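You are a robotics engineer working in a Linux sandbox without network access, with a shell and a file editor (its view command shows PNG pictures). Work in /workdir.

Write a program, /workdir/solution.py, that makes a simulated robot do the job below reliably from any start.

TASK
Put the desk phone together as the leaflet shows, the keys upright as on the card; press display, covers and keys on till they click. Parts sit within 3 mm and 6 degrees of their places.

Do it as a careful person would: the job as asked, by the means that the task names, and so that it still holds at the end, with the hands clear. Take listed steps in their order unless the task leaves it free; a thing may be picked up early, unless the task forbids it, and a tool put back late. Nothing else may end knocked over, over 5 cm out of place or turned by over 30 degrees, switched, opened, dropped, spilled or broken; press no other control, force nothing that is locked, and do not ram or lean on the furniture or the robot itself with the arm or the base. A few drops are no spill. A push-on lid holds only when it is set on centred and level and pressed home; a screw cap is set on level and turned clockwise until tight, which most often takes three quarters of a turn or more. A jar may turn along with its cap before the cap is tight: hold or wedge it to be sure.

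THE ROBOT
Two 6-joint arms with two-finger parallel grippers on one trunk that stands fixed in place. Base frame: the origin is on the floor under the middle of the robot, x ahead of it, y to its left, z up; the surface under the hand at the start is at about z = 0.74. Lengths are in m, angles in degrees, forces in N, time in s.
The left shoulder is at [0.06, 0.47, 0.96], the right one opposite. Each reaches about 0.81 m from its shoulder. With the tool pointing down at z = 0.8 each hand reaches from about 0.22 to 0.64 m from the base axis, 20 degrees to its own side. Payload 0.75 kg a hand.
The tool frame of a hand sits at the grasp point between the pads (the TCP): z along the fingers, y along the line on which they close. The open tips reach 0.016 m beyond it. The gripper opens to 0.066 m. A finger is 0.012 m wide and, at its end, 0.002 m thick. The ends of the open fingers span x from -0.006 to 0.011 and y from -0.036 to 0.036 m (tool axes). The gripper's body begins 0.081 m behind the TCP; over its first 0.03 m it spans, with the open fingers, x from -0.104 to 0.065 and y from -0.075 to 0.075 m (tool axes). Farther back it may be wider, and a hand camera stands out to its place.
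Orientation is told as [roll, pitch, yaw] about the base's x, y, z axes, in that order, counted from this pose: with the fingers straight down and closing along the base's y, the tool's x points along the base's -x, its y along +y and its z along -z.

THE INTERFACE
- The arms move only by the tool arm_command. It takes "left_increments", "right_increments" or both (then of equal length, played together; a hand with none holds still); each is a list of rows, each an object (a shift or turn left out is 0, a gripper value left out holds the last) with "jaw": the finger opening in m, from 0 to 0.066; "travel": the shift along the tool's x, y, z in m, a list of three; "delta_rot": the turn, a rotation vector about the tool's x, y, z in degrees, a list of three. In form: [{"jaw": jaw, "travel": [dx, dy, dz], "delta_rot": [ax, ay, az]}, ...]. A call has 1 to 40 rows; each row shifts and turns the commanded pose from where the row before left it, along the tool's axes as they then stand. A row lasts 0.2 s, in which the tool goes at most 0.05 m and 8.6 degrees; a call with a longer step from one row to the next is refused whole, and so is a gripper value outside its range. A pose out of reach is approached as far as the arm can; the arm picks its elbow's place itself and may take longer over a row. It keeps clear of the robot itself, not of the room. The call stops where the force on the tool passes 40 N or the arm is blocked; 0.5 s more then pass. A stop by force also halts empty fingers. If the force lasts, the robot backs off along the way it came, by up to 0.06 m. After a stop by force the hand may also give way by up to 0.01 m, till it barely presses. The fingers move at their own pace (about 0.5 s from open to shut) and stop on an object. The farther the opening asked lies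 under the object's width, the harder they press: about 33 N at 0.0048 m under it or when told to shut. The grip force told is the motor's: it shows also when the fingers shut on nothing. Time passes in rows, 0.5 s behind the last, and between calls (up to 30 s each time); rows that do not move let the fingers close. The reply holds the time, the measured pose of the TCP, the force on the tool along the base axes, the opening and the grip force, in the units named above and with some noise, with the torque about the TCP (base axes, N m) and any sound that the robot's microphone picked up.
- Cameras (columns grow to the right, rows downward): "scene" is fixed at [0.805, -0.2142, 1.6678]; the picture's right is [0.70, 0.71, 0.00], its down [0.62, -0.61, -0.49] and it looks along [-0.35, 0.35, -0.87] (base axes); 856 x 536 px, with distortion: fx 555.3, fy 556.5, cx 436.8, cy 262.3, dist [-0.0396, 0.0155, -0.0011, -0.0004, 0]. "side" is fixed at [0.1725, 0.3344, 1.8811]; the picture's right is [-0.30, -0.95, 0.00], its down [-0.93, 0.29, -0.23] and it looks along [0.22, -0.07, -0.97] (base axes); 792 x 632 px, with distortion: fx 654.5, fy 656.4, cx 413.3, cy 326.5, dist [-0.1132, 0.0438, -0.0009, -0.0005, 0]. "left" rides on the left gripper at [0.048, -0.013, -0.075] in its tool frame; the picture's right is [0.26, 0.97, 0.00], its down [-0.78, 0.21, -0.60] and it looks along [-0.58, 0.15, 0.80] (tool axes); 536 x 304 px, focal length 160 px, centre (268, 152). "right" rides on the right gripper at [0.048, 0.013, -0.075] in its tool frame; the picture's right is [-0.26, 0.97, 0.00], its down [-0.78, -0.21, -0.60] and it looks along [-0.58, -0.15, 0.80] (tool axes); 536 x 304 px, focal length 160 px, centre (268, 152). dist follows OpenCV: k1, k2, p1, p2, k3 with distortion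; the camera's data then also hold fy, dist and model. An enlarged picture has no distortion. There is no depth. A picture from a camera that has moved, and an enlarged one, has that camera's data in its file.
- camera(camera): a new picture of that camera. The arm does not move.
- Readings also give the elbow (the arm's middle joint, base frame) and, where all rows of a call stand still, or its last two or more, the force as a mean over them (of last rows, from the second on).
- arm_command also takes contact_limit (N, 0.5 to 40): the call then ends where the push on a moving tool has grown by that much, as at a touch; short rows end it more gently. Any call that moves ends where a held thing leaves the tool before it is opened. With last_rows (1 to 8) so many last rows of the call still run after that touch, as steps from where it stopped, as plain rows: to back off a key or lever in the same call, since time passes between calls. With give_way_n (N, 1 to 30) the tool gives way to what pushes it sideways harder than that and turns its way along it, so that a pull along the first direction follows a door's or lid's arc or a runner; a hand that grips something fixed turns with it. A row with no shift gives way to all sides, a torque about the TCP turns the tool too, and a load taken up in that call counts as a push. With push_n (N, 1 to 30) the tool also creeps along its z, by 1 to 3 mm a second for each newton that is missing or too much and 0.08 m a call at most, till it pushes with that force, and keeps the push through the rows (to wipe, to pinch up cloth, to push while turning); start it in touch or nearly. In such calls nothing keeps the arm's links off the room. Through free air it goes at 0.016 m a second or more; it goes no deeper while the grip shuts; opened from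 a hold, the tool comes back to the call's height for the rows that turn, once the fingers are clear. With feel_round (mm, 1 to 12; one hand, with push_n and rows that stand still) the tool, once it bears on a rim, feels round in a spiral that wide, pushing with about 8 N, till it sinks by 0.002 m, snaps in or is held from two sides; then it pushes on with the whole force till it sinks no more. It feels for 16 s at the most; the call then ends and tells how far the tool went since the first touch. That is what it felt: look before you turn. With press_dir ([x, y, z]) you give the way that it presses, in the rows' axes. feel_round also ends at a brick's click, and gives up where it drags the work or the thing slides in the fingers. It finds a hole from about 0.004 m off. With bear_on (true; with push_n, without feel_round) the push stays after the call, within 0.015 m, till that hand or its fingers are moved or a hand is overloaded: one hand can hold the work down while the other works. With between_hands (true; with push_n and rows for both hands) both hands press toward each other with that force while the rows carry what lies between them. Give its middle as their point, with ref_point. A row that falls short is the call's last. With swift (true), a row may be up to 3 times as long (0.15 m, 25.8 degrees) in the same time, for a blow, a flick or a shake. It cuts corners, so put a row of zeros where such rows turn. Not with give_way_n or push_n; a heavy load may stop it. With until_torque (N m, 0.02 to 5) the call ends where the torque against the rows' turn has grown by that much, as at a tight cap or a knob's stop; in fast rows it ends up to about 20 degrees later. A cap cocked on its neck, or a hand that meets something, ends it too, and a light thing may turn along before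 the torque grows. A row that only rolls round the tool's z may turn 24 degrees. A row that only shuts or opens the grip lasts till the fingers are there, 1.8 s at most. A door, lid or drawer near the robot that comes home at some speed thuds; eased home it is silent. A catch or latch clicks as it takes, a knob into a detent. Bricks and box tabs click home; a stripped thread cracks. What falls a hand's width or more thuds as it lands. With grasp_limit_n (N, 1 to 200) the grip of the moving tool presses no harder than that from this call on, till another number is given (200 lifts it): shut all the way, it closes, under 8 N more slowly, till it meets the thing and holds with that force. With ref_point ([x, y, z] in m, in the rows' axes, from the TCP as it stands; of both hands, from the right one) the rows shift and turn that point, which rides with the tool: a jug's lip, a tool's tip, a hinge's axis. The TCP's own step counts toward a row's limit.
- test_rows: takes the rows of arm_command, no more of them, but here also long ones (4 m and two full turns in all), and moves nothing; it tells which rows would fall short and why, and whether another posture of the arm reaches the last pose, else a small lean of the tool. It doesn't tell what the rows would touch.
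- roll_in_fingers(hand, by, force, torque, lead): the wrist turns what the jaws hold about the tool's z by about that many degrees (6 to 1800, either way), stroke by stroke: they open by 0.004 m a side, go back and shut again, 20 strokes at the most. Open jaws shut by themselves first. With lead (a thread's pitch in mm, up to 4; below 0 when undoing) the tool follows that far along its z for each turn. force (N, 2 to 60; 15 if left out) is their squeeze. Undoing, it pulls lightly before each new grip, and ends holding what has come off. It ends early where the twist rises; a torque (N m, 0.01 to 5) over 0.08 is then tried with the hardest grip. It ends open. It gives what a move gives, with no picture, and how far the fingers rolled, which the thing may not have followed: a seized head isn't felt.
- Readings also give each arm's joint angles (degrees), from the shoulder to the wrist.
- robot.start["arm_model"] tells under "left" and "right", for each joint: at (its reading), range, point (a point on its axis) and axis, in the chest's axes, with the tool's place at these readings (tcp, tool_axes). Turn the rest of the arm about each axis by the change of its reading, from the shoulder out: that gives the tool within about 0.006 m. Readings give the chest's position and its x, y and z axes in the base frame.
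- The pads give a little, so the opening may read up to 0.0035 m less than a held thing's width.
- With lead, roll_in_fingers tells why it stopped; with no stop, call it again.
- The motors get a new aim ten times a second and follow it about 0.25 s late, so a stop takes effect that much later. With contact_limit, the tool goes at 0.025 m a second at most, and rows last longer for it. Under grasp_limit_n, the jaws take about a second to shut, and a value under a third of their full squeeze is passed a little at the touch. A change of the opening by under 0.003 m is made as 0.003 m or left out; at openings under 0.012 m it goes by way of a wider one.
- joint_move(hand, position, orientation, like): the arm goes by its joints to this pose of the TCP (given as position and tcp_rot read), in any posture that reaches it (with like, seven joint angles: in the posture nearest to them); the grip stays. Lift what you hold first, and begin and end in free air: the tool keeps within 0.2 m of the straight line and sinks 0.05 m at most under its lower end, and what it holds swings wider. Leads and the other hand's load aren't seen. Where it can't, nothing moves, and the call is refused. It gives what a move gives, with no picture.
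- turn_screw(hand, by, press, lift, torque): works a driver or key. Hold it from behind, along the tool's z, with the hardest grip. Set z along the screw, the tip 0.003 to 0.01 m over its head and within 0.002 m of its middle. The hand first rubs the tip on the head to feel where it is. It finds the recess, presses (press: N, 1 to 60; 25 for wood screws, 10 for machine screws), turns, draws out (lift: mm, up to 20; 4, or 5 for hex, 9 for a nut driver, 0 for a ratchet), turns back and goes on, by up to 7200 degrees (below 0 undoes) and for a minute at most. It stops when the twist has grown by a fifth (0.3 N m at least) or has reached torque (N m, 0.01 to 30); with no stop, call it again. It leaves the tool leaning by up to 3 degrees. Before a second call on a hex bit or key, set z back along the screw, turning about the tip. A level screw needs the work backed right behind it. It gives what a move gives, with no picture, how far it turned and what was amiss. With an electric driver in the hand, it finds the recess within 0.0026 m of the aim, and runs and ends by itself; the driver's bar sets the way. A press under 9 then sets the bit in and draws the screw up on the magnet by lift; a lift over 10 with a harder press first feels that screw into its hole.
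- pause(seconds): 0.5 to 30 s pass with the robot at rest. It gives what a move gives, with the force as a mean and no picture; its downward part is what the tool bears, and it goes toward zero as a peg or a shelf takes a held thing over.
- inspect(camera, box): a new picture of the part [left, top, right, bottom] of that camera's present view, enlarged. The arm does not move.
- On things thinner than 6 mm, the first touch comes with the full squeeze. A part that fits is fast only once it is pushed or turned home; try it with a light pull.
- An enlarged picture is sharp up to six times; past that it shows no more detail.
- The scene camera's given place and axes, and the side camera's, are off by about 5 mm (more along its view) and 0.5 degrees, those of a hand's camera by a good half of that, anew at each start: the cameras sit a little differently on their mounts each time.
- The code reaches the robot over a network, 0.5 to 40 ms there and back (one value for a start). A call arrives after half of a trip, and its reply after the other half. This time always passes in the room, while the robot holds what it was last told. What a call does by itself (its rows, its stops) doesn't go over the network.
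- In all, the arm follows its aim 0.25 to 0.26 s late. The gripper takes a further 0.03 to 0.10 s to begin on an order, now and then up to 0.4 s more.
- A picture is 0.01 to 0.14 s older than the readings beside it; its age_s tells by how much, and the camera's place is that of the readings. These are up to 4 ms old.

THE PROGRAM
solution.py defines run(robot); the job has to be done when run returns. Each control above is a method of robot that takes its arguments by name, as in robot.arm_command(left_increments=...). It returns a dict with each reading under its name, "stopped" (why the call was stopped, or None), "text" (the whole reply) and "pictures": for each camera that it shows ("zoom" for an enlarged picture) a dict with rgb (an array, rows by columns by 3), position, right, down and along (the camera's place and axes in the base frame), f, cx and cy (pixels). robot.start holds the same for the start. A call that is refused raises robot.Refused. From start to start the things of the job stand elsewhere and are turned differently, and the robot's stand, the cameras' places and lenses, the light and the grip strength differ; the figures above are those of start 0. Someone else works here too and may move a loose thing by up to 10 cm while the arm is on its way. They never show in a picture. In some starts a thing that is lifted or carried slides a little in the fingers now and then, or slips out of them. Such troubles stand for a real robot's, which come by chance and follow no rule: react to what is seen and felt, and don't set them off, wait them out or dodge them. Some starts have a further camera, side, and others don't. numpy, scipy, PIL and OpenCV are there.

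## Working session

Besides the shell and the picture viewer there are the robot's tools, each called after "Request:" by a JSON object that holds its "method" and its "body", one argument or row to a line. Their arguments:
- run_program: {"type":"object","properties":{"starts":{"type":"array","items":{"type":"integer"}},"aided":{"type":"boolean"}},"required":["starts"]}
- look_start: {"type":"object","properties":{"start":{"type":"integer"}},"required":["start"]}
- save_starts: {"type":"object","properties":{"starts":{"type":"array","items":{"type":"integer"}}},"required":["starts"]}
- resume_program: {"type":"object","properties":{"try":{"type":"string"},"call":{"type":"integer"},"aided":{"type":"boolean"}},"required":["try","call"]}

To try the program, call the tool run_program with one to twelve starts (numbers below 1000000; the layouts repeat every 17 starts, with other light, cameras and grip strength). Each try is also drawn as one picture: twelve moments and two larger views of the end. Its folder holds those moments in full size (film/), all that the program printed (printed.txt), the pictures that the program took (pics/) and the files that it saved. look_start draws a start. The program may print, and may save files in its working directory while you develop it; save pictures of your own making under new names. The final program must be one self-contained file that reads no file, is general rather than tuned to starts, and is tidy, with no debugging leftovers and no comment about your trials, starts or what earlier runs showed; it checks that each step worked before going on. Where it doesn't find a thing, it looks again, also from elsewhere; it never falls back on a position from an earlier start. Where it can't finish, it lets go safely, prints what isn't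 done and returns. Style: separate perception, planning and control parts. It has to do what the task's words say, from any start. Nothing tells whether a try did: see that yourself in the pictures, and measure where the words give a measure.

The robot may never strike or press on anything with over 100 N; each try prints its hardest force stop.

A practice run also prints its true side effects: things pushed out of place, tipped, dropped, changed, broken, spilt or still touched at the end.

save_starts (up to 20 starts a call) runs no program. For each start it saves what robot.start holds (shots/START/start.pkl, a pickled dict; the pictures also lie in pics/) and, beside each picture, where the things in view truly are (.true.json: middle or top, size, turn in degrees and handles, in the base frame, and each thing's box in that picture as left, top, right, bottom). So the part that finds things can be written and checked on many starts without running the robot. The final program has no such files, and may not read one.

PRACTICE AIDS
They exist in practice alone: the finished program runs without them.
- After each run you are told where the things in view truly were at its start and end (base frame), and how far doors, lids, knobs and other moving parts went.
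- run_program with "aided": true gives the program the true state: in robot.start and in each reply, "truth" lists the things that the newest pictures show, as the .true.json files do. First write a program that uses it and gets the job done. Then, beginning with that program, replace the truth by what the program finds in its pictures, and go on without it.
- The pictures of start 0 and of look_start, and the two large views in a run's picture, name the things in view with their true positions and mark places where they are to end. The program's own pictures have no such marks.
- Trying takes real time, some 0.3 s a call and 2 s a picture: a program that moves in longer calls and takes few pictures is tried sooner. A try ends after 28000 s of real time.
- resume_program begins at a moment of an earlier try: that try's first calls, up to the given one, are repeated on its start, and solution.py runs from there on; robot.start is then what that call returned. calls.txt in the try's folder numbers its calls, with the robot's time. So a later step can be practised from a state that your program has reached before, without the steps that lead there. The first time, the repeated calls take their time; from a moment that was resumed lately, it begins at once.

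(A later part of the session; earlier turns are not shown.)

```bash
cd /workdir; cat dev/build.py; cat src/a_geometry.py src/b_shapes.py src/c_parts.py
```

```text
import glob,re,sys,ast,builtins
src=''.join(open(f).read() for f in sorted(glob.glob('/workdir/src/*.py')))
out=''.join(l for l in src.splitlines(True) if not l.rstrip().endswith('#D'))
open('/workdir/dev/built.py','w').write(out)
tree=ast.parse(out)
defined=set(dir(builtins))
for n in ast.walk(tree):
    if isinstance(n,(ast.FunctionDef,ast.ClassDef)): defined.add(n.name)
    elif isinstance(n,ast.Name) and not isinstance(n.ctx,ast.Load): defined.add(n.id)
    elif isinstance(n,ast.arg): defined.add(n.arg)
    elif isinstance(n,ast.alias): defined.add((n.asname or n.name).split('.')[0])
    elif isinstance(n,ast.ExceptHandler) and n.name: defined.add(n.name)
print('undefined',{n.id for n in ast.walk(tree) if isinstance(n,ast.Name) and n.id not in defined})
used={n.id for n in ast.walk(tree) if isinstance(n,ast.Name) and isinstance(n.ctx,ast.Load)}|{n.attr for n in ast.walk(tree) if isinstance(n,ast.Attribute)}
print('unused defs',[n.name for n in ast.walk(tree) if isinstance(n,(ast.FunctionDef,ast.ClassDef)) and n.name not in used and not n.name.startswith('__')])
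for fn in ast.walk(tree):
    if isinstance(fn,ast.FunctionDef):
        st={n.id for n in ast.walk(fn) if isinstance(n,ast.Name) and isinstance(n.ctx,ast.Store)}|{a.arg for a in fn.args.args}; ld={n.id for n in ast.walk(fn) if isinstance(n,ast.Name) and isinstance(n.ctx,ast.Load)}
        if st-ld-{'_','self'}: print('unused in',fn.name,st-ld-{'_','self'})
attrs={n.attr for n in ast.walk(tree) if isinstance(n,ast.Attribute)}
print('lines',out.count('\n'),'longest',max(map(len,out.split('\n'))))
"""Assembles the desk phone: board, plunger, speaker, display, covers, keys and handset.

Lengths are in millimetres, angles in radians unless a name says degrees; poses are 4 x 4
matrices. The file has five parts: geometry, part models, perception, control, planning.
"""
import collections
import contextlib
import copy
import functools
import itertools
from dataclasses import dataclass, field, replace

import cv2
import numpy as np
from scipy.fft import irfft2, rfft2
from scipy.ndimage import minimum_filter1d
from scipy.optimize import least_squares, linear_sum_assignment
from scipy.spatial.transform import Rotation

# ======================================================================================
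# Geometry
# ======================================================================================

DEG = np.pi / 180
UP = np.array([0.0, 0.0, 1.0])
FINGERS_DOWN = np.diag([-1.0, 1.0, -1.0])
TABLE = 740.0
QUARTER_TURNS = Rotation.create_group("O").as_matrix().round()


def rot(vector):
    return cv2.Rodrigues(np.asarray(vector, float))[0]


def rot_vector(matrix):
    return Rotation.from_matrix(matrix[:3, :3]).as_rotvec()


def rot_y(angle):
    c, s = np.cos(angle), np.sin(angle)
    return np.array([[c, 0, s], [0, 1, 0], [-s, 0, c]])


def rot_z(angle):
    c, s = np.cos(angle), np.sin(angle)
    return np.array([[c, -s, 0], [s, c, 0], [0, 0, 1]])


def pose(place=(0, 0, 0), turn=None):
    result = np.eye(4)
    result[:3, 3] = place
    if turn is not None:
        result[:3, :3] = turn
    return result


def poses(places, turns):
    result = np.tile(np.eye(4), (len(places), 1, 1))
    result[:, :3, 3], result[:, :3, :3] = places, turns
    return result


def flat_pose(x, y, z, yaw):
    return pose((x, y, z), rot_z(yaw))


def inverse(frame):
    return pose(-frame[:3, 3] @ frame[:3, :3], frame[:3, :3].T)


def carry(frame, points):
    return np.asarray(points, float) @ frame[:3, :3].T + frame[:3, 3]


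def shifted(frame, offset):
    result = frame.copy()
    result[..., :3, 3] += offset
    return result


def raised(frame, height):
    return shifted(frame, height * UP)


def backed_off(tool, height):
    """A tool's pose raised along the plane of its fingers, so that they slide off what is between them."""
    way = UP - tool[2, 1] * tool[:3, 1]
    return shifted(tool, height * way / way[2])


def levelled(frame):
    return flat_pose(frame[0, 3], frame[1, 3], TABLE, yaw_of(frame))


def turned_about(point, vector):
    turn = rot(vector)
    return pose(point - turn @ point, turn)


def yaw_of(frame):
    return np.arctan2(frame[1, 0] - frame[0, 1], frame[0, 0] + frame[1, 1])


def norm(vector):
    return np.linalg.norm(vector, axis=-1)


def unit(vector):
    return vector / np.maximum(norm(vector), 1e-9)[..., None]


def gap_between(a, b):
    """Distance and angle from one pose to another."""
    return norm(a[:3, 3] - b[:3, 3]), norm(rot_vector(a[:3, :3].T @ b[:3, :3]))


def eased(rows):
    """Shares of a way for that many rows at full pace, with a gentle start and end."""
    count = int(np.ceil(rows)) + 1
    pace = np.minimum(np.minimum(np.arange(count) + 0.6, (count - np.arange(count)) * 0.6 - 0.2), 1)
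    return np.cumsum(pace) / pace.sum()


class Kinematics:
    """One arm: waist, shoulder, elbow and a wrist whose three axes meet."""

    UPPER, FORE, HAND = 305.9, 300.0, 199.7
    STRETCH = 0.9925  # share of the arm's full length that it is stretched to at most
    LOWEST = np.array([-175, -92.7, 14, -125, 10, -175]) * DEG
    HIGHEST = np.array([175, 81.3, 166.7, 125, 126, 175]) * DEG

    def __init__(self, shoulder):
        self.shoulder = np.asarray(shoulder, float)

    def tool(self, q):
        upper = rot_z(q[0]) @ rot_y(q[1])
        fore = upper @ rot_y(q[2])
        hand = fore @ rot_z(q[3]) @ rot_y(q[4]) @ rot_z(q[5])
        reach = self.UPPER * upper[:, 2] + self.FORE * fore[:, 2] + self.HAND * hand[:, 2]
        return pose(self.shoulder + reach, hand)

    def joints(self, tool, longest=1.0):
        """Joint angles for poses, elbow up; beyond reach, those of the stretched arm."""
        x, y, z = np.moveaxis(tool[..., :3, 3] - self.HAND * tool[..., :3, 2] - self.shoulder, -1, 0)
        span = np.minimum(np.sqrt(x * x + y * y + z * z), longest * (self.UPPER + self.FORE))
        slope = np.arctan2(np.hypot(x, y), z)

        def corner(near, far):
            return np.arccos(np.clip((near**2 + span**2 - far**2) / (2 * near * span), -1, 1))

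        waist = np.arctan2(y, x)
        upper = slope - corner(self.UPPER, self.FORE)
        fore = slope + corner(self.FORE, self.UPPER)
        rows = np.moveaxis(tool[..., :3, :3], (-2, -1), (0, 1))
        out = np.cos(waist) * rows[0] + np.sin(waist) * rows[1]
        side = np.cos(waist) * rows[1] - np.sin(waist) * rows[0]
        across = np.cos(fore) * out - np.sin(fore) * rows[2]
        ahead = np.sin(fore) * out + np.cos(fore) * rows[2]
        return np.stack([waist, upper, fore - upper, np.arctan2(side[2], across[2]),
                         np.arccos(np.clip(ahead[2], -1, 1)), np.arctan2(ahead[1], -ahead[0])], -1)

    def room(self, q):
        return np.minimum(q - self.LOWEST, self.HIGHEST - q).min(-1)


def turns_to_go(frame):
    """How many quarter turns a part is from standing upright."""
    return round(np.arccos(np.clip(frame[2, 2], -1, 1)) / (90 * DEG))


# ======================================================================================
# Part models: solids for what hides what, edges for what a picture shows
# ======================================================================================

ANY, HUE, LIT = 0, 1, 2  # an edge shows as any step, a change of hue, or a lit top against shade


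@dataclass
class Solid:
    """A box or an upright cylinder with softened edges; hollows are cut out of it."""
    low: np.ndarray
    high: np.ndarray
    soft: float = 0.0
    circular: bool = False
    hollows: tuple = ()
    foot: float = 1.0  # how much its lowest edges count in a fit
    weight: float = 1.0
    step: int = ANY

    def crossing(self, origin, rays):
        """Where each ray enters and leaves the outer body, as shares of its length."""
        rays = np.where(np.abs(rays) < 1e-9, 1e-9, rays)
        a, b = (self.low - origin) / rays, (self.high - origin) / rays
        enter, leave = np.minimum(a, b).max(1), np.maximum(a, b).min(1)
        if self.circular:
            offset = origin[..., :2] - (self.low + self.high)[:2] / 2
            radius = (self.high[0] - self.low[0]) / 2
            square = (rays[:, :2] ** 2).sum(1)
            middle = -(rays[:, :2] * offset).sum(1) / square
            spread = middle**2 - ((offset**2).sum(-1) - radius**2) / square
            half = np.where(spread > 0, np.sqrt(np.abs(spread)), -1.0)
            enter, leave = np.maximum(enter, middle - half), np.minimum(leave, middle + half)
        return enter, leave

    def distance(self, points):
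        """How far points lie outside it, by the nearest face; negative within."""
        beyond = np.abs(points - (self.low + self.high) / 2) - (self.high - self.low) / 2
        if self.circular:
            radius = (self.high[0] - self.low[0]) / 2
            beyond[..., :2] = norm(beyond[..., :2] + radius)[..., None] - radius
        distance = np.minimum(beyond.max(-1), 0) + norm(np.maximum(beyond, 0))
        for hollow in self.hollows:
            distance = np.maximum(distance, -hollow.distance(points))
        return distance

    def hides(self, eye, points):
        rays = points - eye
        enter, leave = self.crossing(eye, rays)
        enter, leave = np.maximum(enter, 0), np.minimum(leave, 1)
        hidden = enter < leave
        for hollow in self.hollows:
            a, b = hollow.crossing(eye, rays)
            hidden &= (a > enter + 1e-6) | (b < leave - 1e-6)
        return hidden


def box(size, z, at=(0, 0), **more):
    half = np.array(size) / 2
    return Solid(np.append(np.subtract(at, half), z[0]), np.append(np.add(at, half), z[1]), **more)


def cylinder(diameter, z, at=(0, 0), **more):
    return box((diameter, diameter), z, at, circular=True, **more)


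def outline(solid, spacing):
    """Points round a solid's plan, with their outward normals and the side they lie on."""
    middle, half = (solid.low + solid.high)[:2] / 2, (solid.high - solid.low)[:2] / 2
    if solid.circular:
        angle = np.linspace(0, 2 * np.pi, int(round(2 * np.pi * half[0] / spacing / 4)) * 4, False)
        normals = np.c_[np.cos(angle), np.sin(angle)]
        return middle + half[0] * normals, normals
    points, normals = [], []
    for axis, sign in itertools.product((0, 1), (-1, 1)):
        length = max(half[1 - axis] - solid.soft - 0.4, 0.3)
        share = spread_over(2 * length, spacing)
        normal = np.zeros((len(share), 2))
        normal[:, axis] = sign
        point = middle + normal * half
        point[:, 1 - axis] += length * (2 * share - 1)
        points.append(point)
        normals.append(normal)
    return np.vstack(points), np.vstack(normals)


def spread_over(length, spacing):
    count = max(int(round(length / spacing)), 3)
    return (np.arange(count) + 0.5) / count


class Shape:
    """A part: its solids, and samples of its edges and of the outlines printed on it.

    Each sample has a place, the normals of the two faces that meet there, the radius they
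    are softened by, a weight and a kind of step. A print has the same normal twice.
    """

    def __init__(self, solids, prints=(), spacing=2.5, strokes=()):
        self.solids = solids
        rows = []

        def add(points, along, first, second, soft, weight, step=ANY):
            columns = [np.broadcast_to(v, points.shape) for v in (points, along, first, second)]
            if weight > 0:
                rows.append(np.c_[(*columns, np.full((len(points), 3), (soft, weight, step)))])

        def ring(solid, z, facing, outward, soft, weight):
            points, normals = outline(solid, spacing)
            points, normals = np.c_[points, np.full(len(points), z)], np.c_[normals, 0 * points[:, 0]]
            second = outward * normals if outward else facing * UP
            step = solid.step if facing > 0 or solid.step == HUE else ANY
            add(points, np.cross(UP, normals) * (outward or 1), facing * UP, second, soft, weight, step)

        for solid in solids:
            (x0, y0, z0), (x1, y1, z1) = solid.low, solid.high
            ring(solid, z1, 1, 1, solid.soft, solid.weight)
            ring(solid, z0, -1, 1, solid.soft, solid.weight * solid.foot)
            clear = z1 - z0 - 2 * solid.soft - 0.8
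            if not solid.circular and clear > 2:
                heights = z0 + solid.soft + 0.4 + clear * spread_over(clear, spacing)
                for (x, nx), (y, ny) in itertools.product(((x0, -1), (x1, 1)), ((y0, -1), (y1, 1))):
                    points = np.c_[np.full((len(heights), 2), (x, y)), heights]
                    add(points, UP, (nx, 0, 0), (0, ny, 0), solid.soft, solid.weight)
            for hollow in solid.hollows:
                weight = solid.weight * hollow.weight
                ring(hollow, z1, 1, -1, hollow.soft, weight)
                if hollow.low[2] <= z0:
                    ring(hollow, z0, -1, -1, hollow.soft, weight * hollow.foot)
        for mark in prints:
            ring(mark, mark.high[2], 1, 0, 0.0, mark.weight)
        for points, along in strokes:
            add(points, along, UP, UP, 0.0, 0.8, LIT)
        table = np.vstack(rows)
        self.points, self.along, self.first, self.second = (table[:, i:i + 3] for i in (0, 3, 6, 9))
        self.soft, self.weight, self.step = table[:, 12:].T
        self.low = np.min([s.low for s in solids], 0)
        self.high = np.max([s.high for s in solids], 0)
        self.middle = (self.low + self.high) / 2
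        self.corners = np.array(list(itertools.product(*zip(self.low, self.high))))

    def distance(self, points):
        return np.min([solid.distance(points) for solid in self.solids], 0)

    def plan_distance(self, points):
        """The same for its footprint, in which only holes that go right through are left out."""
        distances = []
        for solid in self.solids:
            holes = tuple(replace(h, low=h.low - 99 * UP, high=h.high + 99 * UP)
                          for h in solid.hollows if h.low[2] <= solid.low[2])
            column = replace(solid, low=solid.low - 50 * UP, high=solid.high + 50 * UP, hollows=holes)
            distances.append(column.distance(points))
        return np.min(distances, 0)

    def turned(self, turn):
        """The motion that turns it about its middle."""
        return pose(self.middle - turn @ self.middle, turn)

    def resting(self, frame):
        """The nearest pose in which it lies flat on the table, on whichever face."""
        up = np.eye(3)[np.abs(frame[2, :3]).argmax()] * frame[2, :3]
        up = unit(frame[:3, :3] @ up)
        flat = turned_about(carry(frame, self.middle), unit(np.cross(up, UP)) * np.arccos(min(up[2], 1))) @ frame
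        lowest = 0.0 if flat[2, 2] > 0.5 else min(carry(flat, self.corners)[:, 2] - flat[2, 3])
        return raised(flat, TABLE - lowest - flat[2, 3])

    def lies_flat(self, frame):
        distance, angle = gap_between(frame, self.resting(frame))
        return distance < 4.5 and angle < min(6 * DEG, 3.5 / norm(self.high[:2]))

    def settled(self, frame):
        return self.resting(frame) if self.lies_flat(frame) else frame

    def hides(self, eye, points):
        hidden = np.zeros(len(points), bool)
        for solid in self.solids:
            hidden |= solid.hides(eye, points)
        return hidden

    def edges_from(self, eye):
        """Where each edge sample appears from an eye, a point just off it, its weight and step.

        A softened edge shows where the sight line grazes it, or midway if both faces show.
        """
        sight = unit(eye - self.points)
        a, b = (sight * self.first).sum(1), (sight * self.second).sum(1)
        ridge = self.first + self.second
        grazed = unit(np.cross(self.along, sight))
        grazed *= np.sign((grazed * ridge).sum(1))[:, None]
        both = np.minimum(a, b) > 0.02
        normal = np.where(both[:, None], unit(ridge), grazed)
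        points = self.points + self.soft[:, None] * (normal - ridge)
        weight = self.weight * (np.maximum(a, b) > 0.08) * np.where(both & (self.soft > 0), 0.5, 1)
        return points, self.points + 0.15 * ridge, weight, np.where(both & (self.step == HUE), LIT, self.step)


def stem_place(column, row):
    """Middle of a key stem on the board; row 0 lies next to the display."""
    return np.array([-12 + 26.0 * (column - 1), -32 + 23.0 * (1.5 - row)])


TUB = Shape([
    box((210, 180), (0.5, 24), soft=1, foot=0.3, step=HUE, hollows=(
        box((52.6, 174.8), (6, 25), (-76.1, 0), soft=1, step=LIT),
        box((146.8, 174.8), (6, 25), (29, 0), soft=1, step=LIT))),
    *[box((129.5, 4.5), (6, 8.5), (29, y), foot=0, weight=0.6, step=LIT) for y in (75, 12, -32, -75)],
    cylinder(46.5, (6, 9.5), (-76, -28), foot=0, step=LIT,
             hollows=(cylinder(39, (0, 20), (-76, -28), foot=0, step=LIT),)),
    box((28.5, 22.5), (6, 10.7), (-76, 20), foot=0, step=LIT,
        hollows=(box((23, 17), (0, 20), (-76, 20), foot=0, step=LIT),)),
], spacing=3)
BOARD = Shape([
    box((145, 173), (0, 1.6), foot=0.3),
    box((77.4, 91.3), (1.6, 14.4), (-12, -32), soft=0.3, foot=0),
    *[box((8, 5.3), (14.4, 22.6), stem_place(c, r), soft=1, foot=0) for c in range(3) for r in range(4)],
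    box((30, 7), (1.6, 8.4), (0, 55), soft=1, foot=0),
    box((22, 50), (1.6, 13.4), (52, -10), soft=0.4, foot=0),
    box((14, 14), (1.6, 3.4), (52, -58), foot=0),
], spacing=3)
KEYPAD_COVER = Shape([
    box((151.7, 180), (5, 13), soft=0.8, foot=0.5, step=LIT, hollows=(
        box((98.8, 38.8), (0, 14), (0, 55), soft=0.8, step=LIT),
        box((79.8, 93.7), (0, 14), (-12.1, -31.9), soft=0.8, step=LIT)))], spacing=3)
CRADLE_COVER = Shape([
    box((58, 180), (5, 18), soft=1.2, foot=0.5, step=HUE, hollows=(
        box((47.4, 49.6), (9, 19), (0, 58.1), soft=1.2, step=LIT),
        box((47.4, 37.5), (9, 19), (0, -64), soft=1.2, step=LIT),
        box((16.5, 11.3), (0, 19), (0, 20), soft=1.2, step=LIT)))],
    [box((35.6, 2.2), (0, 18), (0, -2.35 - 5 * i), weight=0.3) for i in range(8)])
DISPLAY = Shape([box((96, 36), (0, 20), soft=1, foot=0.5)], [box((86, 27), (0, 20.2))], 2)
PLUNGER = Shape([box((22, 16), (0, 12), soft=1, foot=0.5),
                 box((14, 9), (12, 35), soft=1.4, foot=0)], spacing=1.2)
SPEAKER = Shape([cylinder(38, (0, 17), soft=1.4, foot=0.5)],
                [cylinder(32.8, (0, 17.2)), cylinder(10.5, (0, 17.2), weight=0.5)], 1.5)
KEY = Shape([box((19, 16), (0, 15), soft=1, foot=0.5)], spacing=0.9)
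HANDSET = Shape([box((46, 47), (0, 22.6), (0, 58.5), soft=3.4),
                 box((46, 35), (0, 22.6), (0, -64.5), soft=3.4),
                 box((36, 158), (17.6, 32), soft=3.4, foot=0.5, weight=0.3)])


@dataclass(frozen=True)
class Grip:
    """Two faces to hold a part by: the middle between them, and the way that they face."""
    place: tuple
    facing: float  # degrees about z; 0 closes along y
    width: float
    overlap: float  # how far the fingertips reach past the middle
    cost: float = 0.0
    slack: float = 0.0  # how far off the middle the faces still give a hold


@dataclass(eq=False)
class Kind:
    name: str
    shape: Shape
    tint: tuple = None  # lightness, blueness and greenness against the table's
    turns: int = 1  # in how many ways round it looks and fits the same
    seat: tuple = (0, 0, 0)  # its place in the tub
    entry: float = 0.0  # how far above its seat it first meets what guides it
    rest: float = 0.0  # how far above its seat it lies before it clicks in
    sunk: float = 4.0  # seen lower than this above its seat, it has gone in
    feels: float = np.inf  # up to what height above its seat it may be rubbed round to find it
    grips: tuple = ()
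    press_at: tuple = (0, 0)  # where on its top a fingertip presses it home
    shuts_in: tuple = ()  # the loose parts that it covers

    @property
    def size(self):
        return norm(self.shape.high[:2])

    @property
    def clicks(self):
        return self.rest > 0

    @property
    def broad(self):
        """In the fingers it hides most of the phone."""
        return self.shape.high[0] > 60

    @property
    def tumbles(self):
        """When it falls, it may come to lie on any face."""
        return self.size < 55

    @property
    def faces(self):
        """Turns that lay it on each of the faces on which it may lie, the upright one first."""
        turns = {tuple(turn[2]): turn for turn in QUARTER_TURNS}.values()
        return sorted(turns, key=turns_to_go)[:None if self.tumbles else 1]


KINDS = {kind.name: kind for kind in (
    Kind("tub", TUB, grips=(
        *[Grip((-47.1, y, 20), 90, 5.4, 4, abs(y) / 30) for y in (0, -60, 60)],
        *[Grip((-76, y, 20), 0, 2.6, 4, 3) for y in (-88.7, 88.7)])),
    Kind("board", BOARD, (-0.52, -0.2, 0.32), seat=(29, 0, 9), entry=15, sunk=5.5, feels=0, grips=(
        Grip((52, -10, 8.5), 90, 22, 4.5), Grip((52, -10, 10), 90, 22, 3, 2), Grip((52, -10, 8.5), 0, 50, 4.5, 3))),
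    Kind("keypad cover", KEYPAD_COVER, (0.34, -0.32, -0.03), seat=(29, 0, 19), entry=8, rest=2, grips=(
        Grip((52, 0, 10), 90, 48, 3.2), Grip((52, 0, 11), 90, 48, 2.5, 1), Grip((52, -30, 11), 90, 48, 2.5, 3),
        Grip((0, 25.3, 10), 0, 20.6, 3.5, 1)), press_at=(0, 23)),
    Kind("cradle cover", CRADLE_COVER, (-0.17, -0.28, -0.04), seat=(-76, 0, 19), entry=17, rest=2, feels=10, grips=(
        Grip((0, 0, 13), 90, 58, 5), *[Grip((0, y, 14.5), 90, 58, 3.5, 1 + abs(y) / 10) for y in (0, -25, 25)]),
         shuts_in=("speaker", "plunger")),
    Kind("handset", HANDSET, (-0.69, -0.35, -0.03), seat=(-76, 0, 29), entry=8, sunk=3.5, grips=(
        *[Grip((0, y, 27), 90, 36, 6.5, abs(y) / 10) for y in (0, -25, 20)],)),
    Kind("display", DISPLAY, (0.15, -0.38, 0.09), turns=2, seat=(29, 55, 11.3), entry=6.5, rest=2, grips=(
        Grip((0, 0, 14), 0, 36, 6),)),
    Kind("speaker", SPEAKER, (-0.49, -0.34, -0.03), turns=12, seat=(-76, -28, 6), entry=4, sunk=2, grips=(
        Grip((0, 0, 12.5), 0, 38, 4), Grip((0, 0, 13.5), 0, 38, 3, 1))),
    Kind("plunger", PLUNGER, (-0.47, -1.18, -0.43), turns=2, seat=(-76, 20, 6), entry=6.3, sunk=3, grips=(
        Grip((0, 0, 28), 0, 9, 6, slack=7), Grip((0, 0, 28), 90, 14, 6, slack=4.5),
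        Grip((0, 0, 31), 0, 9, 3, 3), Grip((0, 0, 31), 90, 14, 4, 3))),
    Kind("key", KEY, (0.29, -0.44, 0), entry=7.4, rest=2, grips=(
        Grip((0, 0, 11.5), 0, 16, 3.5, slack=8), Grip((0, 0, 11.5), 90, 19, 3.5, slack=6.5),
        Grip((0, 0, 12.3), 0, 16, 2.5, 1), Grip((0, 0, 12.3), 90, 19, 2.5, 1))),
)}
KEY_LAYOUT = "123456789*0#"
# The ink on the keys' tops in the layout's order, from none (.) to full (9); 1.5 cells a millimetre.
KEY_PRINTS = """
.................. .................. .................. .................. .................. ..................
........264....... ......146641...... .......2331....... .......13331...... .....1555553...... .......3553.......
.......4896....... ......599995...... ......599982...... .......49993...... .....1899995...... ......499994......
......29996....... .....18966981..... .....1897895...... .......69993...... .....1894342...... ......794597......
......13796....... .....19922991..... .....2881497...... ......186793...... .....188221....... .....1891265......
........796....... .....17823981..... ......111696...... ......394793...... .....1898972...... .....189211.......
........796....... .........696...... ........6993...... ......592893...... .....1896895...... .....1897872......
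........795....... ........3992...... ........6982...... ......781893...... ......551597...... .....1898996......
........795....... .......1894....... ........1696...... .....296.893...... ......11.497...... .....1992497......
........795....... ......1796........ .....276.497...... .....4951894...... .....2871497...... .....1991398......
........795....... ......4981........ .....3981597...... .....59989981..... .....3981597...... .....1892497......
........795....... .....18997761..... .....2995795...... .....47779971..... .....2996895...... ......798895......
........795....... .....29999981..... ......699982...... ........1893...... ......699981...... ......389971......
........232....... ......233333...... ......14542....... .........562...... .......2331....... .......121........
.................. .................. .................. .................. .................. ..................
..24.42.41.321.... ....23.3331232.... ...13211331332.... .....11.1..11..... .....4221212...... ...41232211122....
..251521331431.... ....33.42424.1.... ...2314331141..... ....322131234..... .....3254123...... ...423434223.22...
..234324451431.... ...144242334.1.... ...23.43421532.... ....411243434..... ....13254123...... ...333322423.22...
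..113123.223343... ...11123331232.... ...143324314...... ....232331224..... ....3312132421.... ...22112.31132....
.................. .................. ........11........ .....11........... .................. ..................
.................. .................. .................. .................. .................. ..................
......555554...... ......14663....... .......2442....... .................. .......1221....... ..................
.....1999998...... ......699994...... ......389994...... .................. ......289983...... .......11..11.....
......444797...... .....1895697...... ......797697...... .......1661....... ......798897...... .......783.683....
........1895...... .....1992397...... .....18932981..... .......1881....... .....18933981..... ......18921892....
........3992...... .....1796796...... .....18932981..... ...1...1881...1... .....18932991..... ......29812981....
........696....... ......499992...... .....18954981..... ..1762.1881.2671.. .....18932991..... ......497.497.....
.......2993....... ......796796...... ......6999981..... ..28995188148982.. .....18932981..... .....479857983....
.......4981....... .....1892397...... ......1565981..... ...269866658862... .....18932981..... ....1899999995....
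.......796........ .....1991398...... ......11.2981..... .....25555552..... .....18932981..... .....399439941....
......1894........ .....1893497...... ......7822981..... .....25555552..... .....18933981..... ....149934993.....
......2992........ ......799995...... ......797796...... ...268856668962... ......7977981..... ....5999999981....
......4991........ ......279861...... ......389982...... ..28984188159982.. ......499994...... ....389758974.....
......244......... ........11........ .......1221....... ..1762.1881.2671.. .......2442....... .....794.794......
.................. .................. .................. ...1...1881...1... .................. ....18921892......
...22112122112.... ....3423.223.3.... .3.41221212.21341. .......1881....... ..122.2211221221.. ....29812981......
...32331332222.... ....14.4.32423.... .32423144.243.13.. .......1661....... ..41324144211414.. ....386.387.......
...311322322231... ....14.4132341.... .14243.44..51.31.. .................. .14.235324421543.. .....11..11.......
.......31...11.... ....12.232.13..... ..41422121.3.2431. .................. ..33314..3321313.. ..................
.................. .................. .................. .................. ..........11...... ..................
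"""


@functools.cache
def key_prints():
    """Each key's ink, 6 pixels a millimetre."""
    rows = [line.split() for line in KEY_PRINTS.replace(".", "0").strip().splitlines()]
    prints = [column for bank in (rows[:20], rows[20:]) for column in zip(*bank)]
    return {label: cv2.resize(np.float32([list(row) for row in cells]), None, fx=4, fy=4, interpolation=cv2.INTER_CUBIC)
            for label, cells in zip(KEY_LAYOUT, prints)}


def printed_key(label):
    """The kind of one key: the outline of its digit shows as edges, and it has its own stem."""
    ink, strokes = cv2.resize(key_prints()[label], None, fx=3, fy=3), []
    for contour in cv2.findContours((ink > 4.4).astype(np.uint8), cv2.RETR_LIST, cv2.CHAIN_APPROX_NONE)[0]:
        flat = (contour[:, 0] + 0.5 - np.array(ink.shape[::-1]) / 2) * (1, -1) / 18
        points = np.c_[flat, np.full(len(flat), KEY.high[2])]
        if flat[:, 1].max() > -2.5:
            strokes.append((points[::13], unit(np.roll(points, 4, 0) - np.roll(points, -4, 0))[::13]))
    row, column = divmod(KEY_LAYOUT.index(label), 3)
    return replace(KINDS["key"], shape=Shape(KEY.solids, spacing=0.9, strokes=strokes), turns=1 if label.isdigit() else 2,
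                   seat=np.add(KINDS["board"].seat, (*stem_place(column, row), 15.2)))


PARTS = {name: kind for name, kind in KINDS.items() if name != "key"}
PARTS.update({f"key {label}": printed_key(label) for label in KEY_LAYOUT})
ORDER = ("board", "speaker", "plunger", "display", "cradle cover", "keypad cover",
         *(f"key {label}" for label in KEY_LAYOUT), "handset")
```

```bash
cd /workdir; cat src/j_work.py
```

```text
class Handler:
    """Takes parts up and sets them down, guided by the working hand's camera."""

    SQUEEZE = 6.0

    def __init__(self, crew):
        self.crew, self.scene, self.planner = crew, crew.scene, crew.planner

    def see_lying(self, thing, frame, doubt):
        """Where a part truly lies that is expected at a pose."""
        kind = thing.kind
        view = self.crew.arm.look(carry(frame, kind.shape.corners), 3 * doubt + 2)
        turn = min(doubt, 100 / kind.size)
        prior = spread((doubt, doubt, 1.3), (0.4, 0.4, turn) if kind.shape.lies_flat(frame) else turn)
        pivot, others = carry(frame, kind.shape.middle), self.scene.bodies(thing)
        fit = locate([view], [(kind.shape, frame)], pivot, prior, others)
        shown("lying " + thing.name, view, [(kind.shape, fit.motion @ frame)], round(fit.support, 2), off(fit.motion @ frame, frame))  #D
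        frame = fit.motion @ frame
        thing.lost = fit.support < Surveyor.ENOUGH - 0.05
        check = not thing.lost and doubt > 2 and not turns_to_go(frame)
        if check and kind.name == "key":
            name, upright = read_key(view, frame)
            thing.lost = name != thing.name if name else fit.support < Surveyor.ENOUGH + 0.05
            frame = upright if name and kind.turns == 1 else frame
        elif check and kind.turns == 1:
            reverse = frame @ pose(turn=rot_z(np.pi))
            rival = refine([view], [(kind.shape, reverse)], pivot, prior, others)
            note("    reverse", round(rival.support, 2))  #D
            frame = rival.motion @ reverse if rival.support > fit.support + 0.015 else frame
        if thing.lost:
            raise Trouble(f"the {thing.name} is not where it was")
        return frame

    def see_held(self, view, doubt):
        """Finds how the load sits in the fingers; a long slide has to show clearly. Tells if it was found."""
        self.crew.check_grip()
        load, tool = self.crew.load, view.tool
        shape = load.thing.kind.shape
        snug, slid = (locate([view], [(shape, tool @ load.held)], carry(tool, Fingers.TIP),
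                             spread((slide, 0.5, slide), (0.8, 2 * slide, 0.8), tool)) for slide in (1, doubt))
        fit = slid if slid.support > snug.support + 0.1 or snug.support < Surveyor.ENOUGH else snug
        held = inverse(tool) @ fit.motion @ tool @ load.held
        shown("held " + load.thing.name, view, [(shape, tool @ held)], round(fit.support, 2), off(held, load.held))  #D
        if fit.support >= Surveyor.ENOUGH:
            load.held = held
        return fit.support >= Surveyor.ENOUGH

    def look_at_load(self):
        corners = carry(self.crew.load_pose(), self.crew.load.thing.kind.shape.corners)
        return any(self.see_held(self.crew.arm.look(corners, 4 + 2 * doubt), doubt) for doubt in (4, 8))

    def take(self, thing, plan):
        """Grips a part. Returns no load if it lies so differently that a new plan is due."""
        arm, grasp = self.crew.use(plan.side), plan.grasp
        over = carry(plan.start, thing.kind.shape.corners)[:, 2].max() - carry(plan.start @ grasp.tool, Fingers.TIP)[2]
        opening = self.planner.opening(thing, grasp, plan.start, 3)
        self.crew.travel(backed_off(plan.start @ grasp.tool, max(over + 28, 42)))
        frame = self.see_lying(thing, plan.start, 4)
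        self.scene.enter(thing, thing.kind.shape.settled(frame @ inverse(plan.start) @ thing.frame))
        distance, angle = gap_between(frame, plan.start)
        if distance > 8 or angle > 15 * DEG:
            return None
        arm.move(backed_off(frame @ grasp.tool, over + 8), 15, opening)
        target = self.see_lying(thing, frame, 1.5) @ grasp.tool
        self.close_in(target)
        error = step_from(inverse(arm.tool()) @ target, Fingers.TIP)
        gap = arm.grip(grasp.width - self.SQUEEZE)
        note("grip", thing.name, "open", opening, error[:3], error[3:] / DEG, "gap %.1f" % gap)  #D
        if not grasp.width - 4 < gap < grasp.span + 2:
            self.let_go(opening)
            raise Trouble(f"the {thing.name} was not gripped")
        return Load(thing, grasp, motion_from(error * (1, 0, 1, 0, 1, 0), Fingers.TIP) @ inverse(grasp.tool))

    def close_in(self, target):
        """Brings the open fingers down to a pose. If they sink past it, they come again and aim higher."""
        arm, short = self.crew.arm, 0.0
        for too_deep in (1.5, 1.5, 1.5, 2, 2.5, 2.5):
            arm.move(backed_off(target, 3.5 + short), 8)
            arm.line_up(target, Fingers.TIP, 30, 0.9, 3)
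            for above in (short, short / 2, 0):
                left = arm.lower(raised(target, above), Fingers.TIP) + above
                if left < 1:
                    break
            if left > -too_deep:
                return
            note("    again %.1f" % left)  #D
            short = min(short / 2 - left, 7)
            arm.move(backed_off(target, 10.5 + short), 8)
        raise Trouble("the fingers keep sinking too deep")

    def pick(self, thing, plan):
        self.crew.load = self.take(thing, plan)
        if self.crew.load and not self.lift():
            self.let_go(self.planner.opening(thing, self.crew.load.present_grasp(), thing.frame, 1.5))
        return self.crew.load

    def lift(self):
        """Raises the load. If its seat comes along, the load has clicked in unheard, and is put back."""
        crew, thing = self.crew, self.crew.load.thing
        start, tool = crew.load_pose(), crew.arm.tool()
        seat = min(self.scene.seats(thing), key=lambda seat: gap_between(seat, start)[1])
        may_be_fast = thing.kind.clicks and gap_between(seat, start)[0] < 12
        for height in (10, max(22, thing.kind.entry + 10))[not may_be_fast:]:
            self.move_load(raised(start, height), 11)
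            risen = (crew.load_pose() - start)[2, 3]
            if may_be_fast and risen > 5 and self.see_gap(seat) < 0.45 * risen:
                crew.arm.move(tool, 6)
                crew.link.clicks += 1
                thing.frame, thing.fitted = seat, True
                return False
        return True

    def see_gap(self, seat):
        """How far at most the raised load is above its seat, which has either stayed or come along."""
        crew, scene, thing, frame = self.crew, self.scene, self.crew.load.thing, self.crew.load_pose()
        view = crew.past_load(crew.arm.look(carry(frame, thing.kind.shape.corners), 65))
        parts = [part for part in scene.phone() if scene.carrier(part) is scene.base(thing)]
        fits = [(locate([view], [(part.kind.shape, start @ inverse(seat) @ part.frame) for part in parts],
                        start[:3, 3], spread(2.5, 2)), start) for start in (seat, frame)]
        credible = max(0.5, *(fit.support - 0.06 for fit, _ in fits))
        note("  LIFT", off(frame, seat), [(round(f.support, 2), off(frame, f.motion @ s)) for f, s in fits])  #D
        return max(((frame - fit.motion @ start)[2, 3] for fit, start in fits if fit.support > credible), default=np.inf)

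    def let_go(self, opening):
        arm = self.crew.arm
        arm.relax()
        arm.grip(opening)
        self.crew.load = None
        arm.move(raised(arm.tool(), 35), 15)

    def carry_to(self, frame):
        self.crew.travel(frame @ inverse(self.crew.load.held))

    def move_load(self, frame, stride):
        self.crew.arm.move(frame @ inverse(self.crew.load.held), stride)
        self.crew.check_grip()

    def set_down(self, frame, blind=False):
        """Leaves the load on the table. One that is not seen in the fingers is looked for anew."""
        arm, load = self.crew.arm, self.crew.load
        self.carry_to(raised(frame, 20))
        seen = not blind and not load.grasp.askew and self.look_at_load()
        self.move_load(raised(frame, 3), 10)
        left = arm.lower(raised(frame, -2) @ inverse(load.held), load.held[:3, 3])
        note("set down", "left %.1f" % left, off(self.crew.load_pose(), frame))  #D
        if seen and left > 7:
            self.scene.map.block(load.thing.kind.shape, frame)
            self.move_load(raised(frame, 40), 10)
            raise Trouble(f"something lies where the {load.thing.name} was to be set down")
        load.thing.frame = load.thing.kind.shape.resting(self.crew.load_pose())
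        if not seen or turns_to_go(frame):
            load.thing.fall(load.thing.frame)
        self.let_go(self.planner.opening(load.thing, load.grasp, load.thing.frame, 3))

    def put_away(self):
        """Frees the hand by leaving its load on a clear spot; if that has twisted, as if it had not."""
        load = self.crew.load
        frame = self.planner.resting_place(self.crew.working, load.thing, load.present_grasp())
        twisted = frame is None
        if twisted:
            load.held = inverse(load.grasp.tool)
            frame = self.planner.resting_place(self.crew.working, load.thing, load.grasp)
        self.set_down(load.thing.frame if frame is None else frame, twisted)

    def slide_tub(self, plan):
        note("PLAN tub", plan.side, off(plan.end, plan.start), describe(plan))  #D
        tub = self.scene.tub
        load = self.take(tub, plan)
        if load:
            arm = self.crew.arm
            arm.move(plan.end @ inverse(levelled(tub.frame)) @ arm.tool(), 6)
            self.scene.enter(tub, plan.end)
            self.let_go(self.planner.opening(tub, plan.grasp, plan.end, 3))
            tub.lost = True


class Fitter(Handler):
    """Brings parts to their seats in the phone and presses them home."""

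    PLAY = spread((0.7, 0.7, 0.1), (0.05, 0.05, 0.4))  # of the board in the tub
    HARDEST_PUSH = 33.5

    def __init__(self, crew):
        super().__init__(crew)
        self.pops_seen_to = 0

    # ---- seeing ----

    def see_phone(self, view, thing, home, doubt, screens=()):
        """Finds the phone near where it was thought to be. Returns a part's seat as it shows."""
        scene, view = self.scene, self.crew.past_load(view)
        pivot, phone = (scene.base(thing).frame @ home)[:3, 3], scene.phone()
        fit = locate([view], [part.body for part in phone], pivot, spread((doubt, doubt, 1.2), (0.4, 0.4, doubt / 3)), screens)
        shown("phone", view, [(p.kind.shape, fit.motion @ p.frame) for p in phone], round(fit.support, 2), int(fit.samples), step_text(fit.motion, pivot), screens=screens)  #D
        if fit.support < 0.45:
            scene.tub.lost = True
            raise Trouble("the phone is not where it was")
        seen = {}
        for carrier in {scene.carrier(part) for part in phone}:
            mine, others = ([(part.kind.shape, fit.motion @ part.frame) for part in phone
                             if (scene.carrier(part) is carrier) == own] for own in (True, False))
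            own = refine([view], mine, pivot, self.PLAY, [*others, *screens], reaches=(5, 3))
            note("    group", carrier.name, round(own.support, 2), int(own.samples), step_text(own.motion, pivot))  #D
            seen[carrier] = own.motion @ fit.motion @ carrier.frame
        scene.enter(scene.tub, levelled(seen[scene.tub]))
        if scene.board in seen:
            seat = pose(scene.board.kind.seat)
            play = step_from(inverse(seen[scene.tub] @ seat) @ seen[scene.board], np.zeros(3))
            most = np.array([1.2, 1.2, 0, 0, 0, 0.8 * DEG])
            scene.enter(scene.board, scene.tub.frame @ seat @ motion_from(np.clip(play, -most, most), np.zeros(3)))
            note("    play", st(play))  #D
        return seen[scene.base(thing)] @ home

    def see_from_afar(self, home):
        """Finds the seat from where the load is clear of the phone, wherever that may have been put."""
        crew, thing = self.crew, self.crew.load.thing
        seat = self.scene.base(thing).frame @ home
        if thing.kind.broad:
            crew.travel(self.planner.outlook(crew.working, crew.arm.blank_view(), thing, crew.load.held, seat))
        else:
            self.carry_to(raised(seat, TABLE + 54 - seat[2, 3]))
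        if not self.look_at_load():
            raise Trouble(f"the {thing.name} does not show in the fingers")
        near = carry(seat, thing.kind.shape.corners)
        view = crew.arm.look(self.scene.tub.corners, 15) if thing.kind.broad else crew.arm.look(near, 65)
        seat = self.see_phone(view, thing, home, 4)
        if not self.planner.can_seat(crew.working, crew.load, seat):
            raise Trouble(f"the {thing.name} can't be fitted as it is held")
        return seat

    def see_close(self, home, doubt):
        """Sees the load and its seat in one picture."""
        crew, thing = self.crew, self.crew.load.thing
        frames = self.scene.base(thing).frame @ home, crew.load_pose()
        view = crew.arm.look(np.vstack([carry(frame, thing.kind.shape.corners) for frame in frames]), 26)
        if not self.see_held(view, 3):
            self.look_at_load()
        return self.see_phone(view, thing, home, doubt)

    def height_over(self, seat):
        """How far the load is above its seat, by its middle or, less strictly, by its highest corner."""
        kind = self.crew.load.thing.kind
        heights = (carry(self.crew.load_pose(), kind.shape.corners) - carry(seat, kind.shape.corners))[:, 2]
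        return max(heights.mean(), heights.max() - 0.025 * kind.size)

    def is_down(self, seat, home, grace):
        """Whether the load has sunk into its seat, which it may have dragged along."""
        kind = self.crew.load.thing.kind

        def aside(seat):
            return not kind.broad and norm((self.crew.load_pose() - seat)[:2, 3]) > 4.5

        self.look_at_load()
        note("  sunk", off(self.crew.load_pose(), seat), "height %.1f" % self.height_over(seat), truly(self.crew.load.thing))  #D
        return self.height_over(seat) < kind.sunk + grace and not (aside(seat) and aside(self.see_close(home, 5)))

    def check_seat(self, view, thing, home, clicked=False):
        """Makes sure that a part lies in its seat. If it does not, notes where it is."""
        shape, seat = thing.kind.shape, self.see_phone(view, thing, home, 3, [thing.body])
        others = [other.body for other in self.scene.phone() if other is not thing]
        for doubt in (1.5, 6):
            fit = locate([view], [(shape, seat)], carry(seat, shape.middle), spread(doubt, doubt), others)
            shown("SEAT " + thing.name, view, [(shape, fit.motion @ seat)], round(fit.support, 2), off(fit.motion @ seat, seat), truly(thing), screens=others)  #D
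            if fit.support >= Surveyor.ENOUGH:
                break
        miss = step_from(inverse(seat) @ fit.motion @ seat, shape.middle)
        near = norm(miss[:2]) < 2.8 and miss[2] < 5.5 and norm(miss[3:]) < 5 * DEG
        if not clicked and not (fit.support >= Surveyor.ENOUGH and near):
            thing.fall(seat)
            raise Trouble(f"the {thing.name} is not in its seat")
        thing.frame = self.scene.base(thing).frame @ home

    def check_again(self, thing):
        """Makes sure that a part which only lies in its seat is still there."""
        view = self.crew.look_at(carry(thing.frame, thing.kind.shape.middle), 170, thing.corners, 35)
        if view:
            self.check_seat(view, thing, self.scene.place(thing))

    # ---- fitting ----

    def listen(self, kind):
        """A test for whether a part of that kind has clicked in from now on."""
        link, clicks = self.crew.link, self.crew.link.clicks
        return lambda: kind.clicks and link.clicks > clicks

    def insert(self, thing, home):
        """Puts the load into its seat, which is given in the frame of what it sits on."""
        crew, kind, pops = self.crew, thing.kind, self.crew.link.pops
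        clicked = self.listen(kind)
        self.bring_home(home, clicked)
        thing.frame, thing.fitted = self.scene.base(thing).frame @ home, clicked()
        self.let_go(self.planner.opening(thing, crew.load.present_grasp(), thing.frame, 1.5))
        crew.arm.move(raised(crew.arm.tool(), 25 + 0.5 * kind.size), jaw=Arm.OPEN, rest=1)
        self.check_seat(crew.arm.look(thing.corners, 35), thing, home, clicked() and crew.link.pops == pops)
        for _ in range(3):
            if kind.clicks and not clicked():
                self.press_with_fingertips(thing, clicked)
        if kind.clicks and not clicked():
            raise Trouble(f"the {thing.name} does not click in")
        thing.fitted = True

    def bring_home(self, home, clicked):
        """Gets the load down into its seat and presses it, if it is held near where that is done.

        If the first press brings no click, the load may be jammed, and it is set in once more.
        Where a click will tell, the later attempts rely less on the height that is seen.
        """
        crew, load = self.crew, self.crew.load
        kind, presses = load.thing.kind, 0
        for attempt in range(5):
            seat = self.corner_in(home, attempt) if load.thing is self.scene.board else self.sink_in(home)
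            grace = 0.7 * max(attempt - 1, 0) * kind.clicks
            crew.arm.relax()  # a click that came while a picture is taken would go unheard
            down = clicked() or self.is_down(seat, home, grace)
            if not down and self.height_over(seat) < kind.feels:
                note("  feel")  #D
                crew.arm.feel_round(4)
                crew.arm.relax()
                down = clicked() or self.is_down(seat, home, grace)
            if down and kind.clicks and norm(carry(inverse(load.held), Fingers.TIP)[:2] - kind.press_at) < 20:
                self.press(Fingers.TIP, clicked)
                presses += 1
            crew.arm.relax()
            if clicked() or (down and presses != 1) or not self.lift():
                return
        raise Trouble(f"the {load.thing.name} does not go in")

    def sink_in(self, home):
        """Lines the load up over its seat and lowers it as far as it goes. Returns the seat."""
        arm, load = self.crew.arm, self.crew.load
        kind, seat = load.thing.kind, self.see_from_afar(home)
        if kind.broad:
            self.carry_to(raised(seat, TABLE + 50 - seat[2, 3]))
        self.move_load(raised(seat, kind.entry + 4), 8 if kind.broad else 12)
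        note("  near", off(self.crew.load_pose(), seat))  #D
        seat = self.see_close(home, 1.5)
        target, point = seat @ inverse(load.held), load.held[:3, 3]
        arm.line_up(raised(target, kind.entry), point, max(0.7 * kind.size, 25), 0.45, 6)
        note("  lined up", off(self.crew.load_pose(), seat))  #D
        arm.lower(raised(target, kind.entry - 3), point)
        height, before = (self.crew.load_pose() - seat)[2, 3], np.inf
        while height > 0.5 and before - height > 1.5:
            note("    down", off(self.crew.load_pose(), seat))  #D
            self.move_load(raised(seat, max(height - 5, -2)), 5)
            height, before = (self.crew.load_pose() - seat)[2, 3], height
        return seat

    def corner_in(self, home, attempt):
        """Dips one corner of the load into the bay, slides it home there and lets the rest down."""
        crew, kind, seat = self.crew, self.crew.load.thing.kind, self.see_from_afar(home)
        half, hand = kind.shape.high[:2], crew.arm.hand

        def cornered(sign, back, depth, slant):
            turn = slant * 13 / (2 * half - 10) * sign
            dipped = turned_about(np.r_[sign * half, 0], (-turn[1], turn[0], 0))
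            return seat @ shifted(dipped, np.r_[-sign * back, kind.entry - depth])

        signs = sorted(np.array([(1, 1), (1, -1), (-1, 1), (-1, -1)]),
                       key=lambda sign: -hand.room(cornered(sign, 0, 0, 1) @ inverse(crew.load.held)))
        sign = signs[attempt % 2]
        self.carry_to(cornered(sign, 10, -5, 1))
        for back, depth, slant in ((8, 7, 1), (2, 7, 1), (-3, 7, 1), (-4, 7.5, 0.55), (-4.5, 8, 0),
                                   (-2.5, kind.entry - 4, 0), (-2, kind.entry + 1, 0)):
            self.move_load(cornered(sign, back, depth, slant), 4)
            note("    corner", sign, back, depth, slant, carry(inverse(seat) @ crew.load_pose(), np.r_[sign * half, 0]) - np.r_[sign * half, 0], off(crew.load_pose(), cornered(sign, back, depth, slant)))  #D
        return seat

    def press(self, point, clicked):
        """Bears down ever harder with a point of the tool till the part clicks."""
        arm = self.crew.arm
        for count in range(14):
            if clicked() or (count > 2 and arm.force()[2] > self.HARDEST_PUSH) or not arm.push(4.5, point):
                break
        note("  pushes", count, arm.force(), clicked())  #D

    def press_with_fingertips(self, thing, clicked):
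        crew, kind, home = self.crew, thing.kind, self.scene.place(thing)
        spot = np.r_[kind.press_at, kind.shape.high[2] + kind.rest]
        planned = carry(thing.frame, spot)
        side, tool = self.planner.pressing(planned, crew.working)
        arm = crew.use(side)
        crew.travel(raised(tool, 35), rest=1)
        seat = self.see_phone(arm.look(thing.corners, 40), thing, home, 3, [thing.body])
        tool = shifted(tool, carry(seat, spot) - planned)
        arm.grip(0)
        arm.move(raised(tool, 5), 10)
        arm.line_up(tool, Fingers.CORNER, 20, 0.8, 3)
        arm.lower(raised(tool, -2), Fingers.CORNER)
        note("  fingertips", side, off(arm.tool(), tool))  #D
        self.press(Fingers.CORNER, clicked)
        arm.relax()
        arm.move(raised(arm.tool(), 35), 12)
        thing.frame = self.scene.base(thing).frame @ home

    def count_loose(self):
        """How many of the fitted parts have popped loose and not clicked in again."""
        link = self.crew.link
        return max(sum(part.kind.clicks for part in self.scene.phone()) - link.clicks + link.pops, 0)

    def press_loose_parts(self):
        """After a pop, presses part after part till all are fast; a loose one can't be told by eye.

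        The keypad cover comes first, since a finger that lets go of a key can pry at its rim.
        """
        things = self.scene.things
        names = dict.fromkeys(("keypad cover", *reversed(ORDER)))
        suspects = [things[name] for name in names if things[name].fitted and things[name].kind.clicks]
        for part in 2 * suspects if self.crew.link.pops > self.pops_seen_to else ():
            if self.count_loose():
                top = things["handset"] if part.name == "cradle cover" and things["handset"].fitted else part
                note("LOOSE", self.count_loose(), "press", top.name)  #D
                self.press_with_fingertips(top, self.listen(part.kind))
        self.pops_seen_to = self.crew.link.pops
```

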